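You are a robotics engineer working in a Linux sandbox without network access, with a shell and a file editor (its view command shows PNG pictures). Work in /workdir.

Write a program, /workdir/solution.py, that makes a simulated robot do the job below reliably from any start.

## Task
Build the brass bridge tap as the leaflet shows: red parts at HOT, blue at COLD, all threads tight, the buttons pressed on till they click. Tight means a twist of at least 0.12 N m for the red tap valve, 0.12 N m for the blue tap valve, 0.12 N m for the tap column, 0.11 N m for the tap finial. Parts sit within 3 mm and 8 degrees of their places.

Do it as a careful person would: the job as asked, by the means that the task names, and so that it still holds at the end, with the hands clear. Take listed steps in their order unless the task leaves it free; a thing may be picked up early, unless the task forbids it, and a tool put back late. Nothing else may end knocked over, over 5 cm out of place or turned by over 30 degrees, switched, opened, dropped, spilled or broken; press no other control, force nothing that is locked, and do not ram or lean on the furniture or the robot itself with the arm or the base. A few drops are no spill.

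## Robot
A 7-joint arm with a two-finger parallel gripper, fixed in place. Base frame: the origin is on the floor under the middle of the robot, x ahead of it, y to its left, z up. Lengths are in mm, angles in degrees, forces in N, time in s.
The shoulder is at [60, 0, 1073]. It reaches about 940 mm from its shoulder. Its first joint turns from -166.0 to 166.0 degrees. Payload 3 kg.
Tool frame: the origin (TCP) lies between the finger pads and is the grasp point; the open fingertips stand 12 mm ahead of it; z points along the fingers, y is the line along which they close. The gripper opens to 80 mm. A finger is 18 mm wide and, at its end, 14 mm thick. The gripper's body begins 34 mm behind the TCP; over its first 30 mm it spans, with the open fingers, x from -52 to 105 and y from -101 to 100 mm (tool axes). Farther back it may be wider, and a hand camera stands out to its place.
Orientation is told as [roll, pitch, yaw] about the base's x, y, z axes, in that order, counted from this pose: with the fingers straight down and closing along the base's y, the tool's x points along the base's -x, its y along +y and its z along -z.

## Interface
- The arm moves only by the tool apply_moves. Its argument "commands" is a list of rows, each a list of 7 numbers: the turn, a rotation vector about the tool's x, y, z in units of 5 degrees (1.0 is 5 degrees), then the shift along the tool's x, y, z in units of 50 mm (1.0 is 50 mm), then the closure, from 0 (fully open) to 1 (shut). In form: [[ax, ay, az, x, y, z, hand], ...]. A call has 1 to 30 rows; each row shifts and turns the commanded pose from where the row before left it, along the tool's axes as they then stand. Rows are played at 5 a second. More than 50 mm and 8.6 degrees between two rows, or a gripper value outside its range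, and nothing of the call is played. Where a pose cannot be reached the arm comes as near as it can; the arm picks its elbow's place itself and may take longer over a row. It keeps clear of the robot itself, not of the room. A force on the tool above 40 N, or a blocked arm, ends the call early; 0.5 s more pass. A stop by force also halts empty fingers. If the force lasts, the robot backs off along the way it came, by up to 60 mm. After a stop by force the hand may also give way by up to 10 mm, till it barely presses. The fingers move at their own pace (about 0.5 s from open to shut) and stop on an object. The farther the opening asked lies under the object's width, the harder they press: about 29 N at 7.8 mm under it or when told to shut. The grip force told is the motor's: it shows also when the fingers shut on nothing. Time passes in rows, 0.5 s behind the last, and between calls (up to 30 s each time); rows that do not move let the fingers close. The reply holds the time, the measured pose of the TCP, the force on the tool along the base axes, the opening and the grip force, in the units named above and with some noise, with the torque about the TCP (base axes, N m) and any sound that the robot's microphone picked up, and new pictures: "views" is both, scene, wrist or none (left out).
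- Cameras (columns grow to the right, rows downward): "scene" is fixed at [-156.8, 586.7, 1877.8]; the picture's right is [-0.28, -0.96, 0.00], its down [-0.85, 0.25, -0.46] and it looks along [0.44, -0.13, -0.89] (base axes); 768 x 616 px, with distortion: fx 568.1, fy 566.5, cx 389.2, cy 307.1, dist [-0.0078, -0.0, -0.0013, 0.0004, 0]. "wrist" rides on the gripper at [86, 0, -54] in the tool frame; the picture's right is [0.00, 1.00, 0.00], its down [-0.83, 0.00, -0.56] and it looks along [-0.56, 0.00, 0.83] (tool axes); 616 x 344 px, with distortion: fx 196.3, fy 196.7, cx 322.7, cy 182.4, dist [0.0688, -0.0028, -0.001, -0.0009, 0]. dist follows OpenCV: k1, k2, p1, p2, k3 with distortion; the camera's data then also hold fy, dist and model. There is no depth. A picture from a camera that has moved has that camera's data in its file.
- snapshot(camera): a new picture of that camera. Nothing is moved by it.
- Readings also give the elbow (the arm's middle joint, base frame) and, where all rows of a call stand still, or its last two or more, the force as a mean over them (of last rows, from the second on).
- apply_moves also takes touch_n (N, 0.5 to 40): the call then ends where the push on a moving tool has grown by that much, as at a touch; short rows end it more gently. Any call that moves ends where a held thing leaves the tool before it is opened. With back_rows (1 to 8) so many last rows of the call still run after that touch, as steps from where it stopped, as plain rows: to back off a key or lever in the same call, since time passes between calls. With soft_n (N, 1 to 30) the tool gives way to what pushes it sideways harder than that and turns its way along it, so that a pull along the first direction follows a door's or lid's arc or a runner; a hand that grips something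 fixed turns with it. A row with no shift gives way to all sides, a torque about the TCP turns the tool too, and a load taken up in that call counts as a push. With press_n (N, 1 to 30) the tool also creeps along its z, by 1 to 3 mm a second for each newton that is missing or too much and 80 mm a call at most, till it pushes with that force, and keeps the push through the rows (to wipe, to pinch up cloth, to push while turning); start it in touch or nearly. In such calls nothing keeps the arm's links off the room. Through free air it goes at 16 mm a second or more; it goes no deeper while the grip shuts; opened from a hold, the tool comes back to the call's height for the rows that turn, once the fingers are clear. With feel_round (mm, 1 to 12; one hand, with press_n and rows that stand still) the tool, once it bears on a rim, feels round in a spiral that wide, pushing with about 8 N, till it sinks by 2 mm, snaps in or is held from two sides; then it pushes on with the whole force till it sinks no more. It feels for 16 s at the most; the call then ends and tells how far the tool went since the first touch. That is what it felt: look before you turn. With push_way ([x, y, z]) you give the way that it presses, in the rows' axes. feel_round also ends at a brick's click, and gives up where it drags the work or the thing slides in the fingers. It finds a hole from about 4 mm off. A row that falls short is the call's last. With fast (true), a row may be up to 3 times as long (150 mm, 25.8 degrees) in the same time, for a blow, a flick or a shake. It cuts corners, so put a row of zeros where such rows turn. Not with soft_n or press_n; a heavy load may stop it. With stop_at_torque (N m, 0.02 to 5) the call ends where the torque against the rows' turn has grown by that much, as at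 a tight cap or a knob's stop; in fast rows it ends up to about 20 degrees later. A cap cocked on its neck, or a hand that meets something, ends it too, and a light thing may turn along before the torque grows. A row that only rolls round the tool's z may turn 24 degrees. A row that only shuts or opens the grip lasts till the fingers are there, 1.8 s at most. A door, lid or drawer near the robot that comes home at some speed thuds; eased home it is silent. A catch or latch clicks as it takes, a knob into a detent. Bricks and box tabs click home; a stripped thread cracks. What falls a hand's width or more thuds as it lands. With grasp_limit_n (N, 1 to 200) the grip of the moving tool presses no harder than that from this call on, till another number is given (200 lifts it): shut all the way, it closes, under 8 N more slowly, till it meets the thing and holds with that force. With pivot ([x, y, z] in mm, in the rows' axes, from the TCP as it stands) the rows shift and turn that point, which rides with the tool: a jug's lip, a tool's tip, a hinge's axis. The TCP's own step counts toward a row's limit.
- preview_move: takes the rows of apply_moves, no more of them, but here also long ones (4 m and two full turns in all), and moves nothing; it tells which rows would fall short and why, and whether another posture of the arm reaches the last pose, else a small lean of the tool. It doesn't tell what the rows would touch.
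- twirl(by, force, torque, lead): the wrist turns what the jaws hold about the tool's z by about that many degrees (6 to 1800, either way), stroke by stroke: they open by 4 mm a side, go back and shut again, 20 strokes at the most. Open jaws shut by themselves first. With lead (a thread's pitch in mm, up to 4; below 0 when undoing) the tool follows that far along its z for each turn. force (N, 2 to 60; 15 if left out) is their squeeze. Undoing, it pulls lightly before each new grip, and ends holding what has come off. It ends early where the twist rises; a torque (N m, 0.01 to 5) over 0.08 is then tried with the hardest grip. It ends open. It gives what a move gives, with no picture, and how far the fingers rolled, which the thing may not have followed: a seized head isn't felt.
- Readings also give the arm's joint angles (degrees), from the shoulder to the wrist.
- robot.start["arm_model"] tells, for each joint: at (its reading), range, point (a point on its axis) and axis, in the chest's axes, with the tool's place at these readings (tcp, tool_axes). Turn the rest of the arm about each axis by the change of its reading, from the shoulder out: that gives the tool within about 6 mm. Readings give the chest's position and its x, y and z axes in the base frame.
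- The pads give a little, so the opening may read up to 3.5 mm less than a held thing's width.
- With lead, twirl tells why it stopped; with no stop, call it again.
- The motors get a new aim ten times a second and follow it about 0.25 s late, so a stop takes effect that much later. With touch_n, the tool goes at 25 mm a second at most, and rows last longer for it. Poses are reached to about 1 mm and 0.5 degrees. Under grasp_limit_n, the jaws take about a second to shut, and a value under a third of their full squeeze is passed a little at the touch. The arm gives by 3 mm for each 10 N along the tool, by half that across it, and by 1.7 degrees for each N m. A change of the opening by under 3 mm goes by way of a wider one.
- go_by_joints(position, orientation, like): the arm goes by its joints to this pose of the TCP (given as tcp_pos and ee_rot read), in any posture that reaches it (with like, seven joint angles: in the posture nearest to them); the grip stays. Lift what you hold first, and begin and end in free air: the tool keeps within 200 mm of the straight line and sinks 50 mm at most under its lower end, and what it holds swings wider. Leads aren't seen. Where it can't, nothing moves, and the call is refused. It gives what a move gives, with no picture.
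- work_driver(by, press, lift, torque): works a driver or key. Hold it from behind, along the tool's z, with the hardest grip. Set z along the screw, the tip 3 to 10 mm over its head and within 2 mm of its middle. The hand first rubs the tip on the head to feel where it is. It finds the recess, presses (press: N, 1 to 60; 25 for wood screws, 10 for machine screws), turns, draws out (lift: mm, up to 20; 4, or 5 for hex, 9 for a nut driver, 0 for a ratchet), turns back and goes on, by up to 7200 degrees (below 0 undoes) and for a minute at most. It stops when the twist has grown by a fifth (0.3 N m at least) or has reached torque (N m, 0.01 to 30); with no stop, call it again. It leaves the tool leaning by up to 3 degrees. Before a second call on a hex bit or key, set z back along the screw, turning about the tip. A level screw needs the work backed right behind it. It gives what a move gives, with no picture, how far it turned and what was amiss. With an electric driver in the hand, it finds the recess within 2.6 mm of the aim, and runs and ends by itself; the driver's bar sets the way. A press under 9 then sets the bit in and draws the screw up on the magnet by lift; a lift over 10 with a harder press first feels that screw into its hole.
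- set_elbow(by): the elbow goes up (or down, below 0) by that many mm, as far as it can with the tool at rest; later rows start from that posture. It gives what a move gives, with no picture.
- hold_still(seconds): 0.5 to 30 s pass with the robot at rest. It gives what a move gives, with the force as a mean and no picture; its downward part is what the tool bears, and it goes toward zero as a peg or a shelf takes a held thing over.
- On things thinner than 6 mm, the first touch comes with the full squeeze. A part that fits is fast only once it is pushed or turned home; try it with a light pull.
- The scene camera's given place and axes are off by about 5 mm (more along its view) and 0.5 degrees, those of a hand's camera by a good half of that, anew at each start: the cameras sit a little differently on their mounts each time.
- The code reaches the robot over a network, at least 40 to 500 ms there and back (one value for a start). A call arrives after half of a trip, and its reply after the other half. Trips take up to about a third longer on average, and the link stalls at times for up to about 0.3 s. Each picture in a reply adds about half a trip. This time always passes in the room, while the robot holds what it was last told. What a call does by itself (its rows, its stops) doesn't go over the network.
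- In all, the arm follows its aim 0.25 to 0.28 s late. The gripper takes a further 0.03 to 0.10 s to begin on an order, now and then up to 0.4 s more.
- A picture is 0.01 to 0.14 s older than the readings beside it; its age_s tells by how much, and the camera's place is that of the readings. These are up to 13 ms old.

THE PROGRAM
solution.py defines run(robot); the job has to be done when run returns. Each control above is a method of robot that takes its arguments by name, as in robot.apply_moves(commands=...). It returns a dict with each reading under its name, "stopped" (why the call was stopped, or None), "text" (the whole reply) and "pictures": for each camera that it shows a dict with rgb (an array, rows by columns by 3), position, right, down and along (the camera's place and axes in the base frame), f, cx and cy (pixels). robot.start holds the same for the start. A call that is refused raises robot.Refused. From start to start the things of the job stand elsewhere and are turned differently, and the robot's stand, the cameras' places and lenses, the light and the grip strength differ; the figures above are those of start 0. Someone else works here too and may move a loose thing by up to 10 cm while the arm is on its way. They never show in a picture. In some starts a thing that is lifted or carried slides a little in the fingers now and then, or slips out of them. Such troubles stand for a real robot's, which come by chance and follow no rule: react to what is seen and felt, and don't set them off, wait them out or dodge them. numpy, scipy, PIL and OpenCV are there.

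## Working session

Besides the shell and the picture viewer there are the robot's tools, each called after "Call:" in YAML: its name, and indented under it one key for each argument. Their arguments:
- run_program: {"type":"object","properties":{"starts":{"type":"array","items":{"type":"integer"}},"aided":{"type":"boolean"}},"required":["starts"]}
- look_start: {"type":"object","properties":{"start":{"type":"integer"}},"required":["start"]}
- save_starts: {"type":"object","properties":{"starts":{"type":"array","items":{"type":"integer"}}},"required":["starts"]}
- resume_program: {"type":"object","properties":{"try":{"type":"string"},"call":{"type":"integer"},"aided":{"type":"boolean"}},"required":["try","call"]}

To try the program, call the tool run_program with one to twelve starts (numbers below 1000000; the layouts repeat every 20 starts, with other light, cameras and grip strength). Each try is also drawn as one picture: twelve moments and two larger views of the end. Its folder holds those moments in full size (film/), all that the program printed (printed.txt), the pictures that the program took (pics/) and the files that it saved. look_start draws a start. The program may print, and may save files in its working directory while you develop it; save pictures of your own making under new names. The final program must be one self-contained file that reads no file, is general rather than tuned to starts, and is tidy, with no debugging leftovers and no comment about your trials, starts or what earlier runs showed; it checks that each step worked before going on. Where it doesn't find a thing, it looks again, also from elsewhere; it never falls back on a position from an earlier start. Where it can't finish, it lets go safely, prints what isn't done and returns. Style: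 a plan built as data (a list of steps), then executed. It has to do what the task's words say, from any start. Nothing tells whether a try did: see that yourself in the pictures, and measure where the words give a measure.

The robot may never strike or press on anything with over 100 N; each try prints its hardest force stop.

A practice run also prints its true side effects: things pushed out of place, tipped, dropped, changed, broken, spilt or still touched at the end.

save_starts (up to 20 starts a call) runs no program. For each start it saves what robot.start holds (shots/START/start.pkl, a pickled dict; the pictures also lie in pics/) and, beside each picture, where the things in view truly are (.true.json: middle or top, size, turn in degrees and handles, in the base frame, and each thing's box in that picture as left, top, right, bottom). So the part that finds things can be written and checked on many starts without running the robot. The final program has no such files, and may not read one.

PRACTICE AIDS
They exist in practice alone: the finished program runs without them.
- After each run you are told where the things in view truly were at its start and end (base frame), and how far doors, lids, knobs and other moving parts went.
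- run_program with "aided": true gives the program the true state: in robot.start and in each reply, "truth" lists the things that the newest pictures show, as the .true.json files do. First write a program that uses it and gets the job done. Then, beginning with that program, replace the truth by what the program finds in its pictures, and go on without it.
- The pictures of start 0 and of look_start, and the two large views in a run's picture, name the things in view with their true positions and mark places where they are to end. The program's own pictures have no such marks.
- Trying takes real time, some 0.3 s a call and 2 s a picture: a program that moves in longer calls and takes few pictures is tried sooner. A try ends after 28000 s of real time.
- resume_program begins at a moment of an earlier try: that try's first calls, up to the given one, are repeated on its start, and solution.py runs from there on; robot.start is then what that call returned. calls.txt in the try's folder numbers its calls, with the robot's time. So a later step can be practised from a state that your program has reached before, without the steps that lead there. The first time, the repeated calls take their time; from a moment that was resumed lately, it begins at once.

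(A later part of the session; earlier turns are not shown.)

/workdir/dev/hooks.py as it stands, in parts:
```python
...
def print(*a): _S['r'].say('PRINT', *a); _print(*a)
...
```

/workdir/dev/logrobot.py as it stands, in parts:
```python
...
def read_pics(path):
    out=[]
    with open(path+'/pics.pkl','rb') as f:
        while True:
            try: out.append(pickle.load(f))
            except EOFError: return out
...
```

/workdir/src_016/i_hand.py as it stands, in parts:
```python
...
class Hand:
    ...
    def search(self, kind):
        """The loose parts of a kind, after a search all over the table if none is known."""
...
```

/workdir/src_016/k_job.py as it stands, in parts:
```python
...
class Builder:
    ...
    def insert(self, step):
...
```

```bash
cd /workdir && cat > tmp/f1.py <<'E'
import sys; sys.path.insert(0,'dev')
from logrobot import read_pics
for run in sys.argv[1:]:
    print(run)
    for p in read_pics('runs/'+run):
        if p['tag'] and p['tag'].get('step') is not None and p['n']>395:
            t={}
            for u in p['truth'] or []:
                if u['name'] in('tap finial','swan spout','spout seal','tap column','bridge tap body'): t.setdefault(u['name'].split()[-1],[]).append((u['centre'][2],u.get('turn'),u.get('tilt')))
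            print(p['n'],p['tag']['step'],t)
E
python tmp/f1.py 016_start55 016_start44 016_start51 | cut -c1-260; python - <<'E'
import sys; sys.path.insert(0,'/workdir/dev')
from logrobot import read_pics
print(read_pics('/workdir/runs/016_start55')[-1]['truth'][0])
E
```

```text
016_start55
402 13 {'body': [(949.0, None, 0)], 'seal': [(1138.0, None, 0), (1054.0, None, 1)], 'spout': [(1092.0, None, 2)], 'column': [(1050.0, None, 0)], 'finial': [(933.0, None, 0)]}
408 13 {'body': [(949.0, None, 0)], 'seal': [(1101.0, None, 2), (1054.0, None, 0)], 'spout': [(1092.0, None, 2)], 'column': [(1050.0, None, 0)], 'finial': [(933.0, None, 0)]}
410 13 {'body': [(949.0, None, 0)], 'seal': [(1101.0, None, 2), (1054.0, None, 0)], 'spout': [(1092.0, None, 2)], 'column': [(1050.0, None, 0)], 'finial': [(933.0, None, 0)]}
412 13 {'body': [(949.0, None, 0)], 'seal': [(1101.0, None, 2), (1054.0, None, 0)], 'spout': [(1092.0, None, 2)], 'column': [(1050.0, None, 0)], 'finial': [(933.0, None, 0)]}
414 14 {'body': [(949.0, None, 0)], 'seal': [(1101.0, None, 2), (1054.0, None, 0)], 'spout': [(1092.0, None, 2)], 'column': [(1050.0, None, 0)], 'finial': [(933.0, None, 0)]}
416 14 {'body': [(949.0, None, 0)], 'seal': [(1101.0, None, 2), (1054.0, None, 0)], 'spout': [(1092.0, None, 2)], 'column': [(1050.0, None, 0)], 'finial': [(933.0, None, 0)]}
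423 14 {'body': [(949.0, None, 0)], 'seal': [(1101.0, None, 2), (1054.0, None, 0)], 'spout': [(1092.0, None, 2)], 'column': [(1050.0, None, 0)], 'finial': [(1153.0, None, 0)]}
435 14 {'body': [(949.0, None, 0)], 'seal': [(1100.0, None, 0), (1054.0, None, 0)], 'spout': [(1093.0, None, 0)], 'column': [(1050.0, None, 0)], 'finial': [(1122.0, None, 0)]}
437 14 {'body': [(949.0, None, 0)], 'seal': [(1100.0, None, 0), (1054.0, None, 0)], 'spout': [(1093.0, None, 0)], 'column': [(1050.0, None, 0)], 'finial': [(1122.0, None, 0)]}
453 14 {'body': [(949.0, None, 0)], 'seal': [(1100.0, None, 0), (1054.0, None, 0)], 'spout': [(1093.0, None, 0)], 'column': [(1050.0, None, 0)], 'finial': [(1122.0, None, 0)]}
455 14 {'body': [(949.0, None, 0)], 'seal': [(1100.0, None, 0), (1054.0, None, 0)], 'spout': [(1093.0, None, 0)], 'column': [(1050.0, None, 0)], 'finial': [(1122.0, None, 0)]}
469 14 {'body': [(949.0, None, 0)], 'seal': [(1100.0, None, 0), (1054.0, None, 0)], 'spout': [(1093.0, None, 0)], 'column': [(1050.0, None, 0)], 'finial': [(1122.0, None, 0)]}
471 14 {'body': [(949.0, None, 0)], 'seal': [(1100.0, None, 0), (1054.0, None, 0)], 'spout': [(1093.0, None, 0)], 'column': [(1050.0, None, 0)], 'finial': [(1122.0, None, 0)]}
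473 14 {'body': [(949.0, None, 0)], 'seal': [(1100.0, None, 0), (1054.0, None, 0)], 'spout': [(1093.0, None, 0)], 'column': [(1050.0, None, 0)], 'finial': [(1122.0, None, 0)]}
476 8 {'body': [(949.0, None, 0)], 'seal': [(1100.0, None, 0), (1054.0, None, 0)], 'spout': [(1093.0, None, 0)], 'column': [(1050.0, None, 0)], 'finial': [(1122.0, None, 0)]}
478 8 {'body': [(949.0, None, 0)], 'seal': [(1100.0, None, 0), (1054.0, None, 0)], 'spout': [(1093.0, None, 0)], 'column': [(1050.0, None, 0)], 'finial': [(1122.0, None, 0)]}
480 12 {'body': [(949.0, None, 0)], 'seal': [(1100.0, None, 0), (1054.0, None, 0)], 'spout': [(1093.0, None, 0)], 'column': [(1050.0, None, 0)], 'finial': [(1122.0, None, 0)]}
482 12 {'body': [(949.0, None, 0)], 'seal': [(1100.0, None, 0), (1054.0, None, 0)], 'spout': [(1093.0, None, 0)], 'column': [(1050.0, None, 0)], 'finial': [(1122.0, None, 0)]}
492 12 {'body': [(949.0, None, 0)], 'seal': [(1100.0, None, 0), (1054.0, None, 0)], 'spout': [(1093.0, None, 0)], 'column': [(1050.0, None, 0)], 'finial': [(1122.0, None, 0)]}
494 12 {'body': [(949.0, None, 0)], 'seal': [(1100.0, None, 0), (1054.0, None, 0)], 'spout': [(1093.0, None, 0)], 'column': [(1050.0, None, 0)], 'finial': [(1122.0, None, 0)]}
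496 12 {'body': [(949.0, None, 0)], 'seal': [(1100.0, None, 0), (1054.0, None, 0)], 'spout': [(1093.0, None, 0)], 'column': [(1050.0, None, 0)], 'finial': [(1122.0, None, 0)]}
498 7 {'body': [(949.0, None, 0)], 'seal': [(1100.0, None, 0), (1054.0, None, 0)], 'spout': [(1093.0, None, 0)], 'column': [(1050.0, None, 0)], 'finial': [(1122.0, None, 0)]}
500 7 {'body': [(949.0, None, 0)], 'seal': [(1100.0, None, 0), (1054.0, None, 0)], 'spout': [(1093.0, None, 0)], 'column': [(1050.0, None, 0)], 'finial': [(1122.0, None, 0)]}
504 8 {'body': [(949.0, None, 0)], 'seal': [(1100.0, None, 0), (1054.0, None, 0)], 'spout': [(1093.0, None, 0)], 'column': [(1050.0, None, 0)], 'finial': [(1122.0, None, 0)]}
506 8 {'body': [(949.0, None, 0)], 'seal': [(1100.0, None, 0), (1054.0, None, 0)], 'spout': [(1093.0, None, 0)], 'column': [(1050.0, None, 0)], 'finial': [(1122.0, None, 0)]}
016_start44
398 12 {'body': [(949.0, None, 0)], 'seal': [(916.0, None, 48), (1054.0, None, 1)], 'spout': [(1092.0, None, 2)], 'column': [(1050.0, None, 0)], 'finial': [(939.0, None, 0)]}
400 12 {'body': [(949.0, None, 0)], 'seal': [(916.0, None, 48), (1054.0, None, 1)], 'spout': [(1092.0, None, 2)], 'column': [(1050.0, None, 0)], 'finial': [(939.0, None, 0)]}
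402 12 {'body': [(949.0, None, 0)], 'seal': [(916.0, None, 48), (1054.0, None, 1)], 'spout': [(1092.0, None, 2)], 'column': [(1050.0, None, 0)], 'finial': [(939.0, None, 0)]}
405 13 {'body': [(949.0, None, 0)], 'seal': [(916.0, None, 48), (1054.0, None, 1)], 'spout': [(1092.0, None, 2)], 'column': [(1050.0, None, 0)], 'finial': [(939.0, None, 0)]}
407 13 {'body': [(949.0, None, 0)], 'seal': [(916.0, None, 48), (1054.0, None, 1)], 'spout': [(1092.0, None, 2)], 'column': [(1050.0, None, 0)], 'finial': [(939.0, None, 0)]}
415 13 {'body': [(949.0, None, 0)], 'seal': [(1139.0, None, 0), (1054.0, None, 1)], 'spout': [(1092.0, None, 2)], 'column': [(1050.0, None, 0)], 'finial': [(939.0, None, 0)]}
422 13 {'body': [(949.0, None, 0)], 'seal': [(1101.0, None, 2), (1054.0, None, 1)], 'spout': [(1091.0, None, 2)], 'column': [(1050.0, None, 0)], 'finial': [(939.0, None, 0)]}
426 14 {'body': [(949.0, None, 0)], 'seal': [(1101.0, None, 2), (1054.0, None, 1)], 'spout': [(1091.0, None, 2)], 'column': [(1050.0, None, 0)], 'finial': [(939.0, None, 0)]}
428 14 {'body': [(949.0, None, 0)], 'seal': [(1101.0, None, 2), (1054.0, None, 1)], 'spout': [(1091.0, None, 2)], 'column': [(1050.0, None, 0)], 'finial': [(939.0, None, 0)]}
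435 14 {'body': [(949.0, None, 0)], 'seal': [(1101.0, None, 2), (1054.0, None, 1)], 'spout': [(1091.0, None, 2)], 'column': [(1050.0, None, 0)], 'finial': [(1155.0, None, 0)]}
445 14 {'body': [(949.0, None, 0)], 'seal': [(1100.0, None, 0), (1054.0, None, 0)], 'spout': [(1093.0, None, 0)], 'column': [(1050.0, None, 0)], 'finial': [(1122.0, None, 0)]}
447 14 {'body': [(949.0, None, 0)], 'seal': [(1100.0, None, 0), (1054.0, None, 0)], 'spout': [(1093.0, None, 0)], 'column': [(1050.0, None, 0)], 'finial': [(1122.0, None, 0)]}
449 14 {'body': [(949.0, None, 0)], 'seal': [(1100.0, None, 0), (1054.0, None, 0)], 'spout': [(1093.0, None, 0)], 'column': [(1050.0, None, 0)], 'finial': [(1122.0, None, 0)]}
451 7 {'body': [(949.0, None, 0)], 'seal': [(1100.0, None, 0), (1054.0, None, 0)], 'spout': [(1093.0, None, 0)], 'column': [(1050.0, None, 0)], 'finial': [(1122.0, None, 0)]}
453 7 {'body': [(949.0, None, 0)], 'seal': [(1100.0, None, 0), (1054.0, None, 0)], 'spout': [(1093.0, None, 0)], 'column': [(1050.0, None, 0)], 'finial': [(1122.0, None, 0)]}
456 8 {'body': [(949.0, None, 0)], 'seal': [(1100.0, None, 0), (1054.0, None, 0)], 'spout': [(1093.0, None, 0)], 'column': [(1050.0, None, 0)], 'finial': [(1122.0, None, 0)]}
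458 8 {'body': [(949.0, None, 0)], 'seal': [(1100.0, None, 0), (1054.0, None, 0)], 'spout': [(1093.0, None, 0)], 'column': [(1050.0, None, 0)], 'finial': [(1122.0, None, 0)]}
462 12 {'body': [(949.0, None, 0)], 'seal': [(1100.0, None, 0), (1054.0, None, 0)], 'spout': [(1093.0, None, 0)], 'column': [(1050.0, None, 0)], 'finial': [(1122.0, None, 0)]}
464 12 {'body': [(949.0, None, 0)], 'seal': [(1100.0, None, 0), (1054.0, None, 0)], 'spout': [(1093.0, None, 0)], 'column': [(1050.0, None, 0)], 'finial': [(1122.0, None, 0)]}
474 12 {'body': [(949.0, None, 0)], 'seal': [(1100.0, None, 0), (1054.0, None, 0)], 'spout': [(1093.0, None, 0)], 'column': [(1050.0, None, 0)], 'finial': [(1122.0, None, 0)]}
476 12 {'body': [(949.0, None, 0)], 'seal': [(1100.0, None, 0), (1054.0, None, 0)], 'spout': [(1093.0, None, 0)], 'column': [(1050.0, None, 0)], 'finial': [(1122.0, None, 0)]}
478 12 {'body': [(949.0, None, 0)], 'seal': [(1100.0, None, 0), (1054.0, None, 0)], 'spout': [(1093.0, None, 0)], 'column': [(1050.0, None, 0)], 'finial': [(1122.0, None, 0)]}
480 8 {'body': [(949.0, None, 0)], 'seal': [(1100.0, None, 0), (1054.0, None, 0)], 'spout': [(1093.0, None, 0)], 'column': [(1050.0, None, 0)], 'finial': [(1122.0, None, 0)]}
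482 8 {'body': [(949.0, None, 0)], 'seal': [(1100.0, None, 0), (1054.0, None, 0)], 'spout': [(1093.0, None, 0)], 'column': [(1050.0, None, 0)], 'finial': [(1122.0, None, 0)]}
016_start51
398 14 {'body': [(949.0, None, 0)], 'seal': [(1054.0, None, 1), (1101.0, None, 2)], 'spout': [(1092.0, None, 2)], 'column': [(1050.0, None, 0)], 'finial': [(1154.0, None, 1)]}
405 14 {'body': [(949.0, None, 0)], 'seal': [(1054.0, None, 0), (1100.0, None, 0)], 'spout': [(1093.0, None, 0)], 'column': [(1050.0, None, 0)], 'finial': [(1122.0, None, 0)]}
407 14 {'body': [(949.0, None, 0)], 'seal': [(1054.0, None, 0), (1100.0, None, 0)], 'spout': [(1093.0, None, 0)], 'column': [(1050.0, None, 0)], 'finial': [(1122.0, None, 0)]}
409 14 {'body': [(949.0, None, 0)], 'seal': [(1054.0, None, 0), (1100.0, None, 0)], 'spout': [(1093.0, None, 0)], 'column': [(1050.0, None, 0)], 'finial': [(1122.0, None, 0)]}
411 8 {'body': [(949.0, None, 0)], 'seal': [(1054.0, None, 0), (1100.0, None, 0)], 'spout': [(1093.0, None, 0)], 'column': [(1050.0, None, 0)], 'finial': [(1122.0, None, 0)]}
413 8 {'body': [(949.0, None, 0)], 'seal': [(1054.0, None, 0), (1100.0, None, 0)], 'spout': [(1093.0, None, 0)], 'column': [(1050.0, None, 0)], 'finial': [(1122.0, None, 0)]}
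415 12 {'body': [(949.0, None, 0)], 'seal': [(1054.0, None, 0), (1100.0, None, 0)], 'spout': [(1093.0, None, 0)], 'column': [(1050.0, None, 0)], 'finial': [(1122.0, None, 0)]}
417 12 {'body': [(949.0, None, 0)], 'seal': [(1054.0, None, 0), (1100.0, None, 0)], 'spout': [(1093.0, None, 0)], 'column': [(1050.0, None, 0)], 'finial': [(1122.0, None, 0)]}
426 12 {'body': [(949.0, None, 0)], 'seal': [(1054.0, None, 0), (1100.0, None, 0)], 'spout': [(1093.0, None, 0)], 'column': [(1050.0, None, 0)], 'finial': [(1122.0, None, 0)]}
428 12 {'body': [(949.0, None, 0)], 'seal': [(1054.0, None, 0), (1100.0, None, 0)], 'spout': [(1093.0, None, 0)], 'column': [(1050.0, None, 0)], 'finial': [(1122.0, None, 0)]}
430 12 {'body': [(949.0, None, 0)], 'seal': [(1054.0, None, 0), (1100.0, None, 0)], 'spout': [(1093.0, None, 0)], 'column': [(1050.0, None, 0)], 'finial': [(1122.0, None, 0)]}
432 8 {'body': [(949.0, None, 0)], 'seal': [(1054.0, None, 0), (1100.0, None, 0)], 'spout': [(1093.0, None, 0)], 'column': [(1050.0, None, 0)], 'finial': [(1122.0, None, 0)]}
434 8 {'body': [(949.0, None, 0)], 'seal': [(1054.0, None, 0), (1100.0, None, 0)], 'spout': [(1093.0, None, 0)], 'column': [(1050.0, None, 0)], 'finial': [(1122.0, None, 0)]}
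{'name': 'bridge tap body', 'centre': [375.0, 474.0, 949.0], 'size': [270.0, 110.0, 90.0], 'yaw': -45.0, 'tilt': 0, 'foot_top_z': [904.0, 994.0]}
```

```bash
cd /workdir && grep -h "twirl" runs/0*/trace.txt | grep "lead=1.0" | sed 's/ r=\[[^]]*\]//; s/mean force: \[[^]]*\]//; s/F=\[[^]]*\]//; s/T=\[[^]]*\]//; s/twirl by=//; s/ w=.*g=[0-9.]*//; s/the twist at the wrist//' | cut -c1-170 | head -90
```

```text
372 1800 force=16 torqu=0.2 lead=1.0 t=1025.2 p=[296.8,522.1,1123.4]    fingers rolled: 1100.0 strokes: 7
373 1800 force=16 torqu=0.2 lead=1.0 t=1087.2 p=[297.2,522.2,1121.0]    fingers rolled: 890.0 strokes: 6
374 1800 force=16 torqu=0.2 lead=1.0 t=1149.3 p=[297.4,522.5,1119.4]    fingers rolled: 515.0 strokes: 7
375 1800 force=16 torqu=0.2 lead=1.0 t=1226.0 p=[297.3,522.2,1119.3]    fingers rolled: 670.0 strokes: 9 stopped:  rose to the torque asked for
456 1800 force=16 torqu=0.2 lead=1.0 t=1260.5 p=[650.2,119.0,1122.8]    fingers rolled: 1060.0 strokes: 7
457 1800 force=16 torqu=0.2 lead=1.0 t=1323.7 p=[650.5,120.5,1119.2]    fingers rolled: 900.0 strokes: 6
458 1800 force=16 torqu=0.2 lead=1.0 t=1359.6 p=[650.1,120.4,1117.7]    fingers rolled: 210.0 strokes: 4 stopped:  rose to the torque asked for
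371 1800 force=16 torqu=0.2 lead=1.0 t=1041.8 p=[616.5,141.1,1123.7]    fingers rolled: 1020.0 strokes: 7
372 1800 force=16 torqu=0.2 lead=1.0 t=1103.2 p=[616.8,140.1,1119.1]    fingers rolled: 900.0 strokes: 6
373 1800 force=16 torqu=0.2 lead=1.0 t=1147.6 p=[616.6,140.1,1118.4]    fingers rolled: 235.0 strokes: 5 stopped:  rose to the torque asked for
431 1800 force=16 torqu=0.2 lead=1.0 t=1054.8 p=[649.7,269.7,1122.6]    fingers rolled: 1090.0 strokes: 7
432 1800 force=16 torqu=0.2 lead=1.0 t=1114.4 p=[649.5,270.3,1119.2]    fingers rolled: 900.0 strokes: 6
433 1800 force=16 torqu=0.2 lead=1.0 t=1139.1 p=[649.8,269.6,1119.0]    fingers rolled: 135.0 strokes: 3 stopped:  rose to the torque asked for
439 1800 force=16 torqu=0.2 lead=1.0 t=1148.2 p=[359.8,534.0,1123.7]    fingers rolled: 1030.0 strokes: 7
440 1800 force=16 torqu=0.2 lead=1.0 t=1208.5 p=[358.8,534.5,1121.1]    fingers rolled: 900.0 strokes: 6
441 1800 force=16 torqu=0.2 lead=1.0 t=1281.8 p=[358.7,534.3,1120.5]    fingers rolled: 855.0 strokes: 7
442 1800 force=16 torqu=0.2 lead=1.0 t=1344.9 p=[357.2,535.3,1120.2]    fingers rolled: 820.0 strokes: 7
443 1800 force=16 torqu=0.2 lead=1.0 t=1393.4 p=[358.7,533.8,1119.5]    fingers rolled: 445.0 strokes: 5 stopped:  rose to the torque asked for
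460 1800 force=16 torqu=0.2 lead=1.0 t=1185.2 p=[414.2,583.7,1123.9]    fingers rolled: 1030.0 strokes: 7
461 1800 force=16 torqu=0.2 lead=1.0 t=1245.3 p=[413.9,583.6,1121.1]    fingers rolled: 890.0 strokes: 6
462 1800 force=16 torqu=0.2 lead=1.0 t=1298.6 p=[413.7,583.9,1120.0]    fingers rolled: 363.0 strokes: 6 stopped:  rose to the torque asked for
401 1800 force=16 torqu=0.2 lead=1.0 t=1079.7 p=[646.1,-357.1,1123.1]    fingers rolled: 1050.0 strokes: 7
402 1800 force=16 torqu=0.2 lead=1.0 t=1141.4 p=[646.2,-356.8,1119.7]    fingers rolled: 890.0 strokes: 6
403 1800 force=16 torqu=0.2 lead=1.0 t=1176.8 p=[646.2,-357.0,1119.5]    fingers rolled: 235.0 strokes: 4 stopped:  rose to the torque asked for
463 1800 force=16 torqu=0.2 lead=1.0 t=1244.9 p=[298.5,536.3,1124.4]    fingers rolled: 1020.0 strokes: 7
464 1800 force=16 torqu=0.2 lead=1.0 t=1304.9 p=[298.6,536.5,1121.0]    fingers rolled: 900.0 strokes: 6
465 1800 force=16 torqu=0.2 lead=1.0 t=1371.2 p=[297.3,536.9,1120.2]    fingers rolled: 900.0 strokes: 6
466 1800 force=16 torqu=0.2 lead=1.0 t=1420.8 p=[299.0,536.6,1120.5]    fingers rolled: 445.0 strokes: 5 stopped:  rose to the torque asked for
428 1800 force=16 torqu=0.2 lead=1.0 t=1194.6 p=[374.9,473.7,1124.3]    fingers rolled: 1040.0 strokes: 7
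429 1800 force=16 torqu=0.2 lead=1.0 t=1254.5 p=[374.7,474.0,1122.1]    fingers rolled: 900.0 strokes: 6
430 1800 force=16 torqu=0.2 lead=1.0 t=1326.9 p=[374.5,474.5,1120.4]    fingers rolled: 779.0 strokes: 7
431 1800 force=16 torqu=0.2 lead=1.0 t=1392.6 p=[374.5,474.1,1120.1]    fingers rolled: 660.0 strokes: 9
432 1800 force=16 torqu=0.2 lead=1.0 t=1456.4 p=[374.2,474.3,1120.0]    fingers rolled: 720.0 strokes: 7
433 1800 force=16 torqu=0.2 lead=1.0 t=1530.3 p=[374.3,473.5,1119.8]    fingers rolled: 676.0 strokes: 8
445 1800 force=16 torqu=0.2 lead=1.0 t=1613.0 p=[374.8,473.9,1122.0]    fingers rolled: 830.0 strokes: 8
446 1800 force=16 torqu=0.2 lead=1.0 t=1675.6 p=[375.1,474.8,1121.2]    fingers rolled: 720.0 strokes: 7
447 1800 force=16 torqu=0.2 lead=1.0 t=1747.5 p=[374.7,473.5,1122.1]    fingers rolled: 650.0 strokes: 8
448 1800 force=16 torqu=0.2 lead=1.0 t=1813.0 p=[374.6,474.0,1122.1]    fingers rolled: 600.0 strokes: 8
449 1800 force=16 torqu=0.2 lead=1.0 t=1884.0 p=[374.5,474.1,1121.9]    fingers rolled: 1030.0 strokes: 7
450 1800 force=16 torqu=0.2 lead=1.0 t=1952.7 p=[373.9,474.6,1122.0]    fingers rolled: 900.0 strokes: 6
463 1800 force=16 torqu=0.2 lead=1.0 t=2032.1 p=[374.3,473.8,1120.8]    fingers rolled: 660.0 strokes: 6
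464 1800 force=16 torqu=0.2 lead=1.0 t=2098.7 p=[374.0,474.2,1120.5]    fingers rolled: 850.0 strokes: 8
465 1800 force=16 torqu=0.2 lead=1.0 t=2166.5 p=[373.8,474.6,1118.9]    fingers rolled: 900.0 strokes: 6
466 1800 force=16 torqu=0.2 lead=1.0 t=2234.6 p=[374.1,474.3,1117.7]    fingers rolled: 900.0 strokes: 6
467 1800 force=16 torqu=0.2 lead=1.0 t=2296.7 p=[373.8,473.9,1117.6]    fingers rolled: 680.0 strokes: 6 stopped:  rose to the torque asked for
465 1800 force=16 torqu=0.2 lead=1.0 t=1309.4 p=[583.6,183.8,1124.1]    fingers rolled: 1030.0 strokes: 7
466 1800 force=16 torqu=0.2 lead=1.0 t=1371.3 p=[583.3,184.4,1120.9]    fingers rolled: 890.0 strokes: 6
467 1800 force=16 torqu=0.2 lead=1.0 t=1427.8 p=[583.6,185.0,1121.4]    fingers rolled: 294.0 strokes: 7 stopped:  rose to the torque asked for
```

```bash
cd /workdir && cat runs/01[4-6]*/trace.txt | grep "< inspect" | grep -v None | python -c "
import sys,re,collections,numpy as np
d=collections.defaultdict(list)
for l in sys.stdin:
    m=re.match(r'# < inspect (.*) c=.*tilt=(\d+) m=([\d.]+)(?: err=\[(.*)\] truetilt=(\d+))?',l)
    if m and m[4]:
        e=np.linalg.norm([float(x) for x in m[4].split(',')]); d[m[1]].append(float(m[3]))
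        dt=abs(int(m[2])-int(m[5])); dt=min(dt,abs(180-int(m[2])-int(m[5]))) if m[1] in('seat','seal','handle') else dt
        if (e>2.5 and m[1]!='spout') or dt>8 or float(m[3])<0.22: print(l.strip()[11:], 'BAD' if e>2.5 or dt>8 else '')
for k,v in d.items(): print(k,len(v),np.percentile(v,[0,5,25,50,100]).round(2))
"; cat runs/01[4-6]*/trace.txt | grep "< gauge" | grep dz= | python -c "
import sys,re
for l in sys.stdin:
    m=re.search(r'dz=(-?[\d.]+)',l)
    if float(m[1])<-2.5: print(l.strip())
"
```

```text
 blue button c=[589.1,362.3,930.1] tilt=0 m=0.14 err=[2.1,-0.7,0.1] truetilt=0 cpu=1.8 
 blue button c=[72.4,590.1,929.9] tilt=0 m=0.18 err=[0.4,-0.9,-0.1] truetilt=0 cpu=2.5 
 blue button c=[292.9,629.1,913.1] tilt=21 m=0.13 err=[-0.1,0.1,1.1] truetilt=0 cpu=2.5 BAD
 blue button c=[292.4,628.4,914.3] tilt=29 m=0.18 err=[-0.6,-0.6,2.3] truetilt=0 cpu=2.7 BAD
 blue button c=[292.,628.4,914.6] tilt=43 m=0.23 err=[-1.,-0.6,2.6] truetilt=0 cpu=3.0 BAD
 red button c=[529.7,304.3,923.9] tilt=0 m=0.14 err=[-0.3,1.3,-0.1] truetilt=0 cpu=3.7 
 blue button c=[609.8,240.1,923.9] tilt=0 m=0.14 err=[-0.2,2.1,-0.1] truetilt=0 cpu=4.5 
 cover c=[776.8,-83.4,918.9] tilt=146 m=0.20 err=[-0.2,0.6,1.9] truetilt=180 cpu=4.9 BAD
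 blue button c=[609.3,456.4,914.7] tilt=39 m=0.21 err=[-1.7,0.4,2.7] truetilt=0 cpu=1.2 BAD
 blue button c=[598.6,376.3,929.9] tilt=0 m=0.13 err=[-0.4,1.3,-0.1] truetilt=0 cpu=1.5 
 red button c=[449.7,289.8,912.9] tilt=101 m=0.18 err=[-0.3,0.8,-1.1] truetilt=90 cpu=1.7 BAD
 red button c=[356.7,318.5,929.3] tilt=92 m=0.25 err=[1.7,-1.5,-3.7] truetilt=90 cpu=2.9 BAD
 red button c=[358.3,331.5,929.8] tilt=0 m=0.20 err=[1.3,-1.5,-0.2] truetilt=0 cpu=3.1 
 blue button c=[314.2,296.1,927.5] tilt=23 m=0.20 err=[0.2,-0.9,-2.5] truetilt=0 cpu=2.0 BAD
 blue button c=[364.2,330.,929.2] tilt=90 m=0.15 err=[0.2,-1.,-0.8] truetilt=0 cpu=4.3 BAD
 red button c=[539.5,492.7,930.2] tilt=0 m=0.19 err=[-0.5,0.7,0.2] truetilt=0 cpu=1.1 
 cover c=[100.8,562.7,915.4] tilt=136 m=0.13 err=[-221.2,-24.3,-91.6] truetilt=0 cpu=1.9 BAD
 seal c=[211.9,348.7,908.2] tilt=0 m=0.16 err=[15.9,-80.3,0.2] truetilt=0 cpu=2.4 BAD
 seat c=[442.9,287.6,924.2] tilt=50 m=0.19 err=[-0.1,-1.4,2.2] truetilt=0 cpu=3.9 BAD
 cover c=[543.3,401.8,917.7] tilt=0 m=0.20 err=[1.3,0.8,-5.3] truetilt=24 cpu=3.5 BAD
seat 45 [0.19 0.41 0.46 0.53 0.65]
red valve 18 [0.29 0.32 0.44 0.48 0.61]
blue valve 21 [0.23 0.32 0.35 0.38 0.59]
cover 41 [0.13 0.2  0.41 0.46 0.65]
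handle 35 [0.3  0.37 0.42 0.47 0.55]
red button 26 [0.14 0.18 0.29 0.38 0.57]
blue button 19 [0.13 0.13 0.16 0.23 0.47]
column 20 [0.32 0.36 0.43 0.5  0.61]
seal 29 [0.16 0.28 0.41 0.49 0.65]
spout 81 [0.26 0.33 0.38 0.4  0.59]
finial 21 [0.29 0.31 0.45 0.53 0.64]
# < gauge seal at the middle post dz=-3.0 yaw=0.0 tilt=0 views=1 cpu=0.5
# < gauge red button at HOT dz=-3.0 yaw=0.0 tilt=16 views=2 cpu=0.4
# < gauge handle at COLD dz=-8.7 yaw=-20.8 tilt=24 views=2 cpu=0.7
# < gauge cover at COLD dz=-13.3 yaw=0.0 tilt=8 views=2 cpu=0.8
# < gauge cover at COLD dz=-11.9 yaw=0.0 tilt=8 views=2 cpu=0.9
# < gauge handle at COLD dz=-4.2 yaw=-1.7 tilt=21 views=2 cpu=0.9
```

```bash
cd /workdir && grep -n -E "^#|^3[2-5][0-9] " runs/016_start41/trace.txt | grep -v track_tap | awk -F: '$1>0' | sed -n '/======== 11/,$p' | head -70 | cut -c1-200
```

```text
442:# > carry_out ======== 11 seal at the middle post t=813.3 cpu=180
447:# < inspect seal c=[211.9,348.7,908.2] tilt=0 m=0.16 err=[15.9,-80.3,0.2] truetilt=0 cpu=2.4
448:# > pick seal cost=3.4 open=41.6 lean=0
455:# PRINT seal at the middle post: the fingers closed to 0 mm on the seal
461:# < inspect seal c=[352.2,376.7,920.2] tilt=0 m=0.41 err=[1.2,-0.3,0.2] truetilt=0 cpu=6.3
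462:# > pick seal cost=13.4 open=32.6 lean=0
465:320 apply_ comma=4 touch=4 t=852.7 p=[353.2,376.2,938.1] r=[0.1,-0.1,111.5] F=[0.3,0.3,-0.2] T=[0.01,-0.03,-0.02] w=32.5 g=0.0
466:321 apply_ comma=3 touch=4 t=854.0 p=[352.1,377.5,931.2] r=[0.1,-0.1,111.5] F=[0.7,-0.9,-0.4] T=[0.0,-0.02,0.02] w=32.5 g=0.1
467:322 apply_ comma=2 t=855.1 p=[351.9,376.7,930.3] r=[-0.3,0.0,111.5] F=[0.1,-0.4,0.4] T=[0.01,-0.01,0.02] w=32.5 g=0.0
468:323 apply_ comma=2 t=856.5 p=[351.9,376.6,930.3] r=[-0.3,0.0,111.5] F=[0.1,0.1,0.3] T=[-0.01,-0.03,0.0] w=26.7 g=33.0 mean force: [-0.04, -0.11, 0.0]
469:324 apply_ comma=5 t=858.2 p=[351.8,376.0,975.1] r=[-0.3,0.0,111.5] F=[0.0,0.3,-0.3] T=[0.0,0.01,0.02] w=26.7 g=32.7
470:# < pick held p=[0.1,0.,14.3] tilt=[0.,0.,0.] w=26.7 cpu=0.1
471:325 apply_ comma=11 t=861.4 p=[234.1,545.3,1149.8] r=[0.1,0.1,164.9] F=[0.2,0.0,-0.1] T=[0.0,-0.04,0.03] w=26.7 g=32.9
472:326 snapshot {'camera': 'wrist'} 
473:# < measure_held held p=[0.1,0.,15.] tilt=[0.,0.,0.] cpu=0.3
475:327 apply_ comma=4 touch=4 t=863.9 p=[234.1,542.8,1132.2] r=[0.2,0.1,164.8] F=[-0.4,0.3,0.1] T=[-0.01,-0.02,-0.01] w=26.7 g=32.8
476:328 apply_ comma=2 t=865.0 p=[234.2,544.2,1133.3] r=[0.2,0.1,165.3] F=[0.4,0.2,-0.7] T=[0.02,0.01,-0.02] w=26.7 g=33.0
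477:329 apply_ comma=20 touch=5 t=867.6 p=[234.2,544.9,1117.8] r=[-0.2,0.0,165.3] F=[-0.1,-0.1,0.2] T=[0.0,-0.02,0.01] w=26.7 g=32.6 stopped in row 9: the force on the tool changed by as much as was a
478:330 apply_ comma=10 press=5 feel_=3 t=874.2 p=[233.7,544.1,1080.1] r=[-0.6,-0.3,165.4] F=[0.1,-0.5,-0.4] T=[0.02,0.0,-0.02] w=26.7 g=33.5 mean force: [-0.46, -0.34, 1.67] the tool went since the f
479:# < lower True foot=161.1 cpu=0.0
480:331 apply_ comma=2 t=875.5 p=[233.7,544.1,1080.1] r=[-0.6,-0.3,165.4] F=[-0.4,1.3,0.1] T=[-0.01,0.01,-0.01] w=35.6 g=0.0 mean force: [0.21, 0.06, 0.1]
481:332 apply_ comma=8 t=877.9 p=[233.4,543.6,1164.3] r=[-0.6,-0.3,165.4] F=[0.2,0.7,-0.4] T=[-0.02,-0.01,0.01] w=35.6 g=0.1
482:333 snapshot {'camera': 'wrist'} 
484:# < gauge seal at the middle post dz=-0.2 yaw=0.0 tilt=0 views=1 cpu=0.6
485:# > carry_out ======== 12 spout at the middle post t=877.9 cpu=192
486:334 apply_ comma=7 t=882.2 p=[330.8,405.5,1097.1] r=[-17.7,10.0,168.5] F=[0.0,0.5,0.1] T=[0.01,0.01,-0.01] w=79.9 g=0.0
487:335 snapshot {'camera': 'wrist'} 
488:336 apply_ comma=7 t=884.8 p=[365.6,257.1,1055.8] r=[-19.9,-0.1,140.5] F=[-0.2,-0.3,-0.2] T=[-0.01,0.0,0.01] w=79.9 g=0.1
489:337 snapshot {'camera': 'wrist'} 
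490:# < inspect spout c=[342.4,338.4,923.2] tilt=96 m=0.38 err=[0.4,-0.6,-0.8] truetilt=93 cpu=5.2
491:# > shift spout
492:# > pick spout cost=30.7 open=29 lean=5
493:338 apply_ comma=7 t=894.4 p=[343.1,338.6,963.0] r=[5.5,-1.2,171.0] F=[0.8,0.4,-0.2] T=[-0.01,0.02,0.0] w=28.6 g=0.1
494:339 apply_ comma=4 touch=4 t=896.1 p=[341.6,337.0,940.7] r=[5.3,-1.2,170.4] F=[1.2,-0.8,0.4] T=[-0.02,-0.03,0.01] w=28.6 g=0.0
495:340 apply_ comma=4 touch=4 t=897.6 p=[340.6,336.5,931.8] r=[5.3,-1.2,170.9] F=[-0.1,1.0,0.2] T=[-0.03,-0.01,-0.02] w=28.6 g=0.0
496:341 apply_ comma=2 t=898.7 p=[341.2,336.7,932.4] r=[5.0,-1.2,170.6] F=[-0.3,0.1,-0.3] T=[0.0,0.0,0.0] w=28.6 g=0.1
497:342 apply_ comma=2 t=900.1 p=[341.2,336.7,932.3] r=[5.0,-1.3,170.6] F=[1.4,0.6,0.3] T=[-0.04,0.0,-0.02] w=15.0 g=33.1 mean force: [-0.15, 0.08, -0.34]
498:343 apply_ comma=5 t=901.8 p=[341.1,336.3,977.6] r=[5.1,-1.2,170.6] F=[0.1,-0.5,-1.8] T=[-0.06,0.0,0.0] w=15.0 g=32.9
499:# < pick held p=[-66.2,-39.3,6.8] tilt=[-52.6,-75.1,0.] w=15.0 cpu=0.1
500:# > put_down 
501:344 snapshot {'camera': 'wrist'} 
502:# < measure_held held p=[-66.5,-39.3,5.5] tilt=[-52.7,-75.2,0.] cpu=1.8
503:345 apply_ comma=3 t=911.5 p=[407.7,296.3,961.3] r=[0.2,3.8,160.2] F=[-0.5,1.0,-2.3] T=[-0.05,0.0,-0.02] w=15.0 g=32.7
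504:346 apply_ comma=9 touch=2.5 t=914.3 p=[406.9,299.1,943.7] r=[0.0,3.8,159.9] F=[0.8,-0.9,-1.8] T=[-0.03,-0.03,-0.02] w=15.0 g=33.3 stopped in row 9: the force on the tool changed by as much as was
505:347 apply_ comma=2 t=915.4 p=[407.0,299.1,943.8] r=[0.0,3.8,159.9] F=[0.4,0.8,0.2] T=[-0.03,0.01,-0.02] w=25.7 g=0.2 mean force: [0.08, -0.02, -0.27]
506:348 apply_ comma=4 t=916.9 p=[406.3,298.9,971.4] r=[0.0,3.8,159.9] F=[0.4,0.4,-1.1] T=[-0.04,0.03,0.0] w=25.7 g=0.0
507:# < put_down spout c=[408.9,301.2,935.7] tilt=89 m=0.50 err=[-4.1,0.2,6.7] truetilt=97 cpu=8.1
508:349 apply_ comma=6 t=919.6 p=[437.2,244.8,1081.1] r=[-17.9,10.0,159.2] F=[0.0,1.5,0.2] T=[0.0,0.04,-0.04] w=79.9 g=0.1
509:350 snapshot {'camera': 'wrist'} 
510:351 apply_ comma=7 t=922.1 p=[351.7,376.1,1098.7] r=[-10.0,17.0,-170.6] F=[0.6,0.4,-0.8] T=[0.0,0.05,0.01] w=79.9 g=0.1
511:352 snapshot {'camera': 'wrist'} 
512:# < inspect spout c=[412.9,301.2,927.9] tilt=100 m=0.39 err=[-0.1,0.2,-1.1] truetilt=97 cpu=4.3
513:# > shift spout
514:# > pick spout cost=30.7 open=29 lean=9
515:353 apply_ comma=8 t=932.7 p=[414.6,300.4,964.1] r=[4.6,-7.3,159.5] F=[0.9,0.7,-0.3] T=[-0.02,0.03,-0.02] w=28.8 g=0.0
516:354 apply_ comma=4 touch=4 t=934.4 p=[412.8,300.6,942.0] r=[4.6,-7.2,159.7] F=[-0.1,0.1,-0.7] T=[-0.01,0.0,-0.03] w=28.8 g=0.1
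517:355 apply_ comma=3 touch=4 t=935.7 p=[412.3,299.2,934.3] r=[4.6,-7.2,159.6] F=[0.9,0.4,-0.3] T=[0.01,0.02,0.0] w=28.8 g=0.1
518:356 apply_ comma=2 t=937.0 p=[411.8,299.1,934.4] r=[4.9,-7.1,159.6] F=[-0.3,0.1,0.1] T=[-0.06,0.01,0.02] w=15.1 g=32.5 mean force: [0.0, 0.01, 0.02]
519:357 apply_ comma=5 t=938.8 p=[412.3,298.5,978.9] r=[5.0,-7.0,159.5] F=[-0.8,0.5,-1.5] T=[-0.09,-0.05,-0.01] w=15.1 g=33.3
520:# < pick held p=[-66.5,-39.,3.9] tilt=[-52.6,-75.1,0.] w=15.1 cpu=0.1
521:# > put_down 
522:358 snapshot {'camera': 'wrist'} 
523:# < measure_held held p=[-67.4,-39.,1.1] tilt=[-53.2,-75.8,0.] cpu=1.4
524:359 apply_ comma=3 t=946.7 p=[423.3,282.1,957.0] r=[-0.2,4.0,160.1] F=[0.3,-0.3,-1.8] T=[-0.07,0.0,0.04] w=15.1 g=33.3
528:# < put_down spout c=[424.5,284.1,935.5] tilt=89 m=0.50 err=[-4.5,-0.9,6.5] truetilt=97 cpu=6.3
533:# < inspect spout c=[429.4,285.8,927.4] tilt=100 m=0.36 err=[0.4,0.8,-1.6] truetilt=97 cpu=4.1
534:# > shift spout
535:# > pick spout cost=30.7 open=29 lean=8
541:# < pick held p=[-66.4,-39.,3.6] tilt=[-52.6,-75.1,0.] w=14.8 cpu=0.1
542:# > put_down 
```

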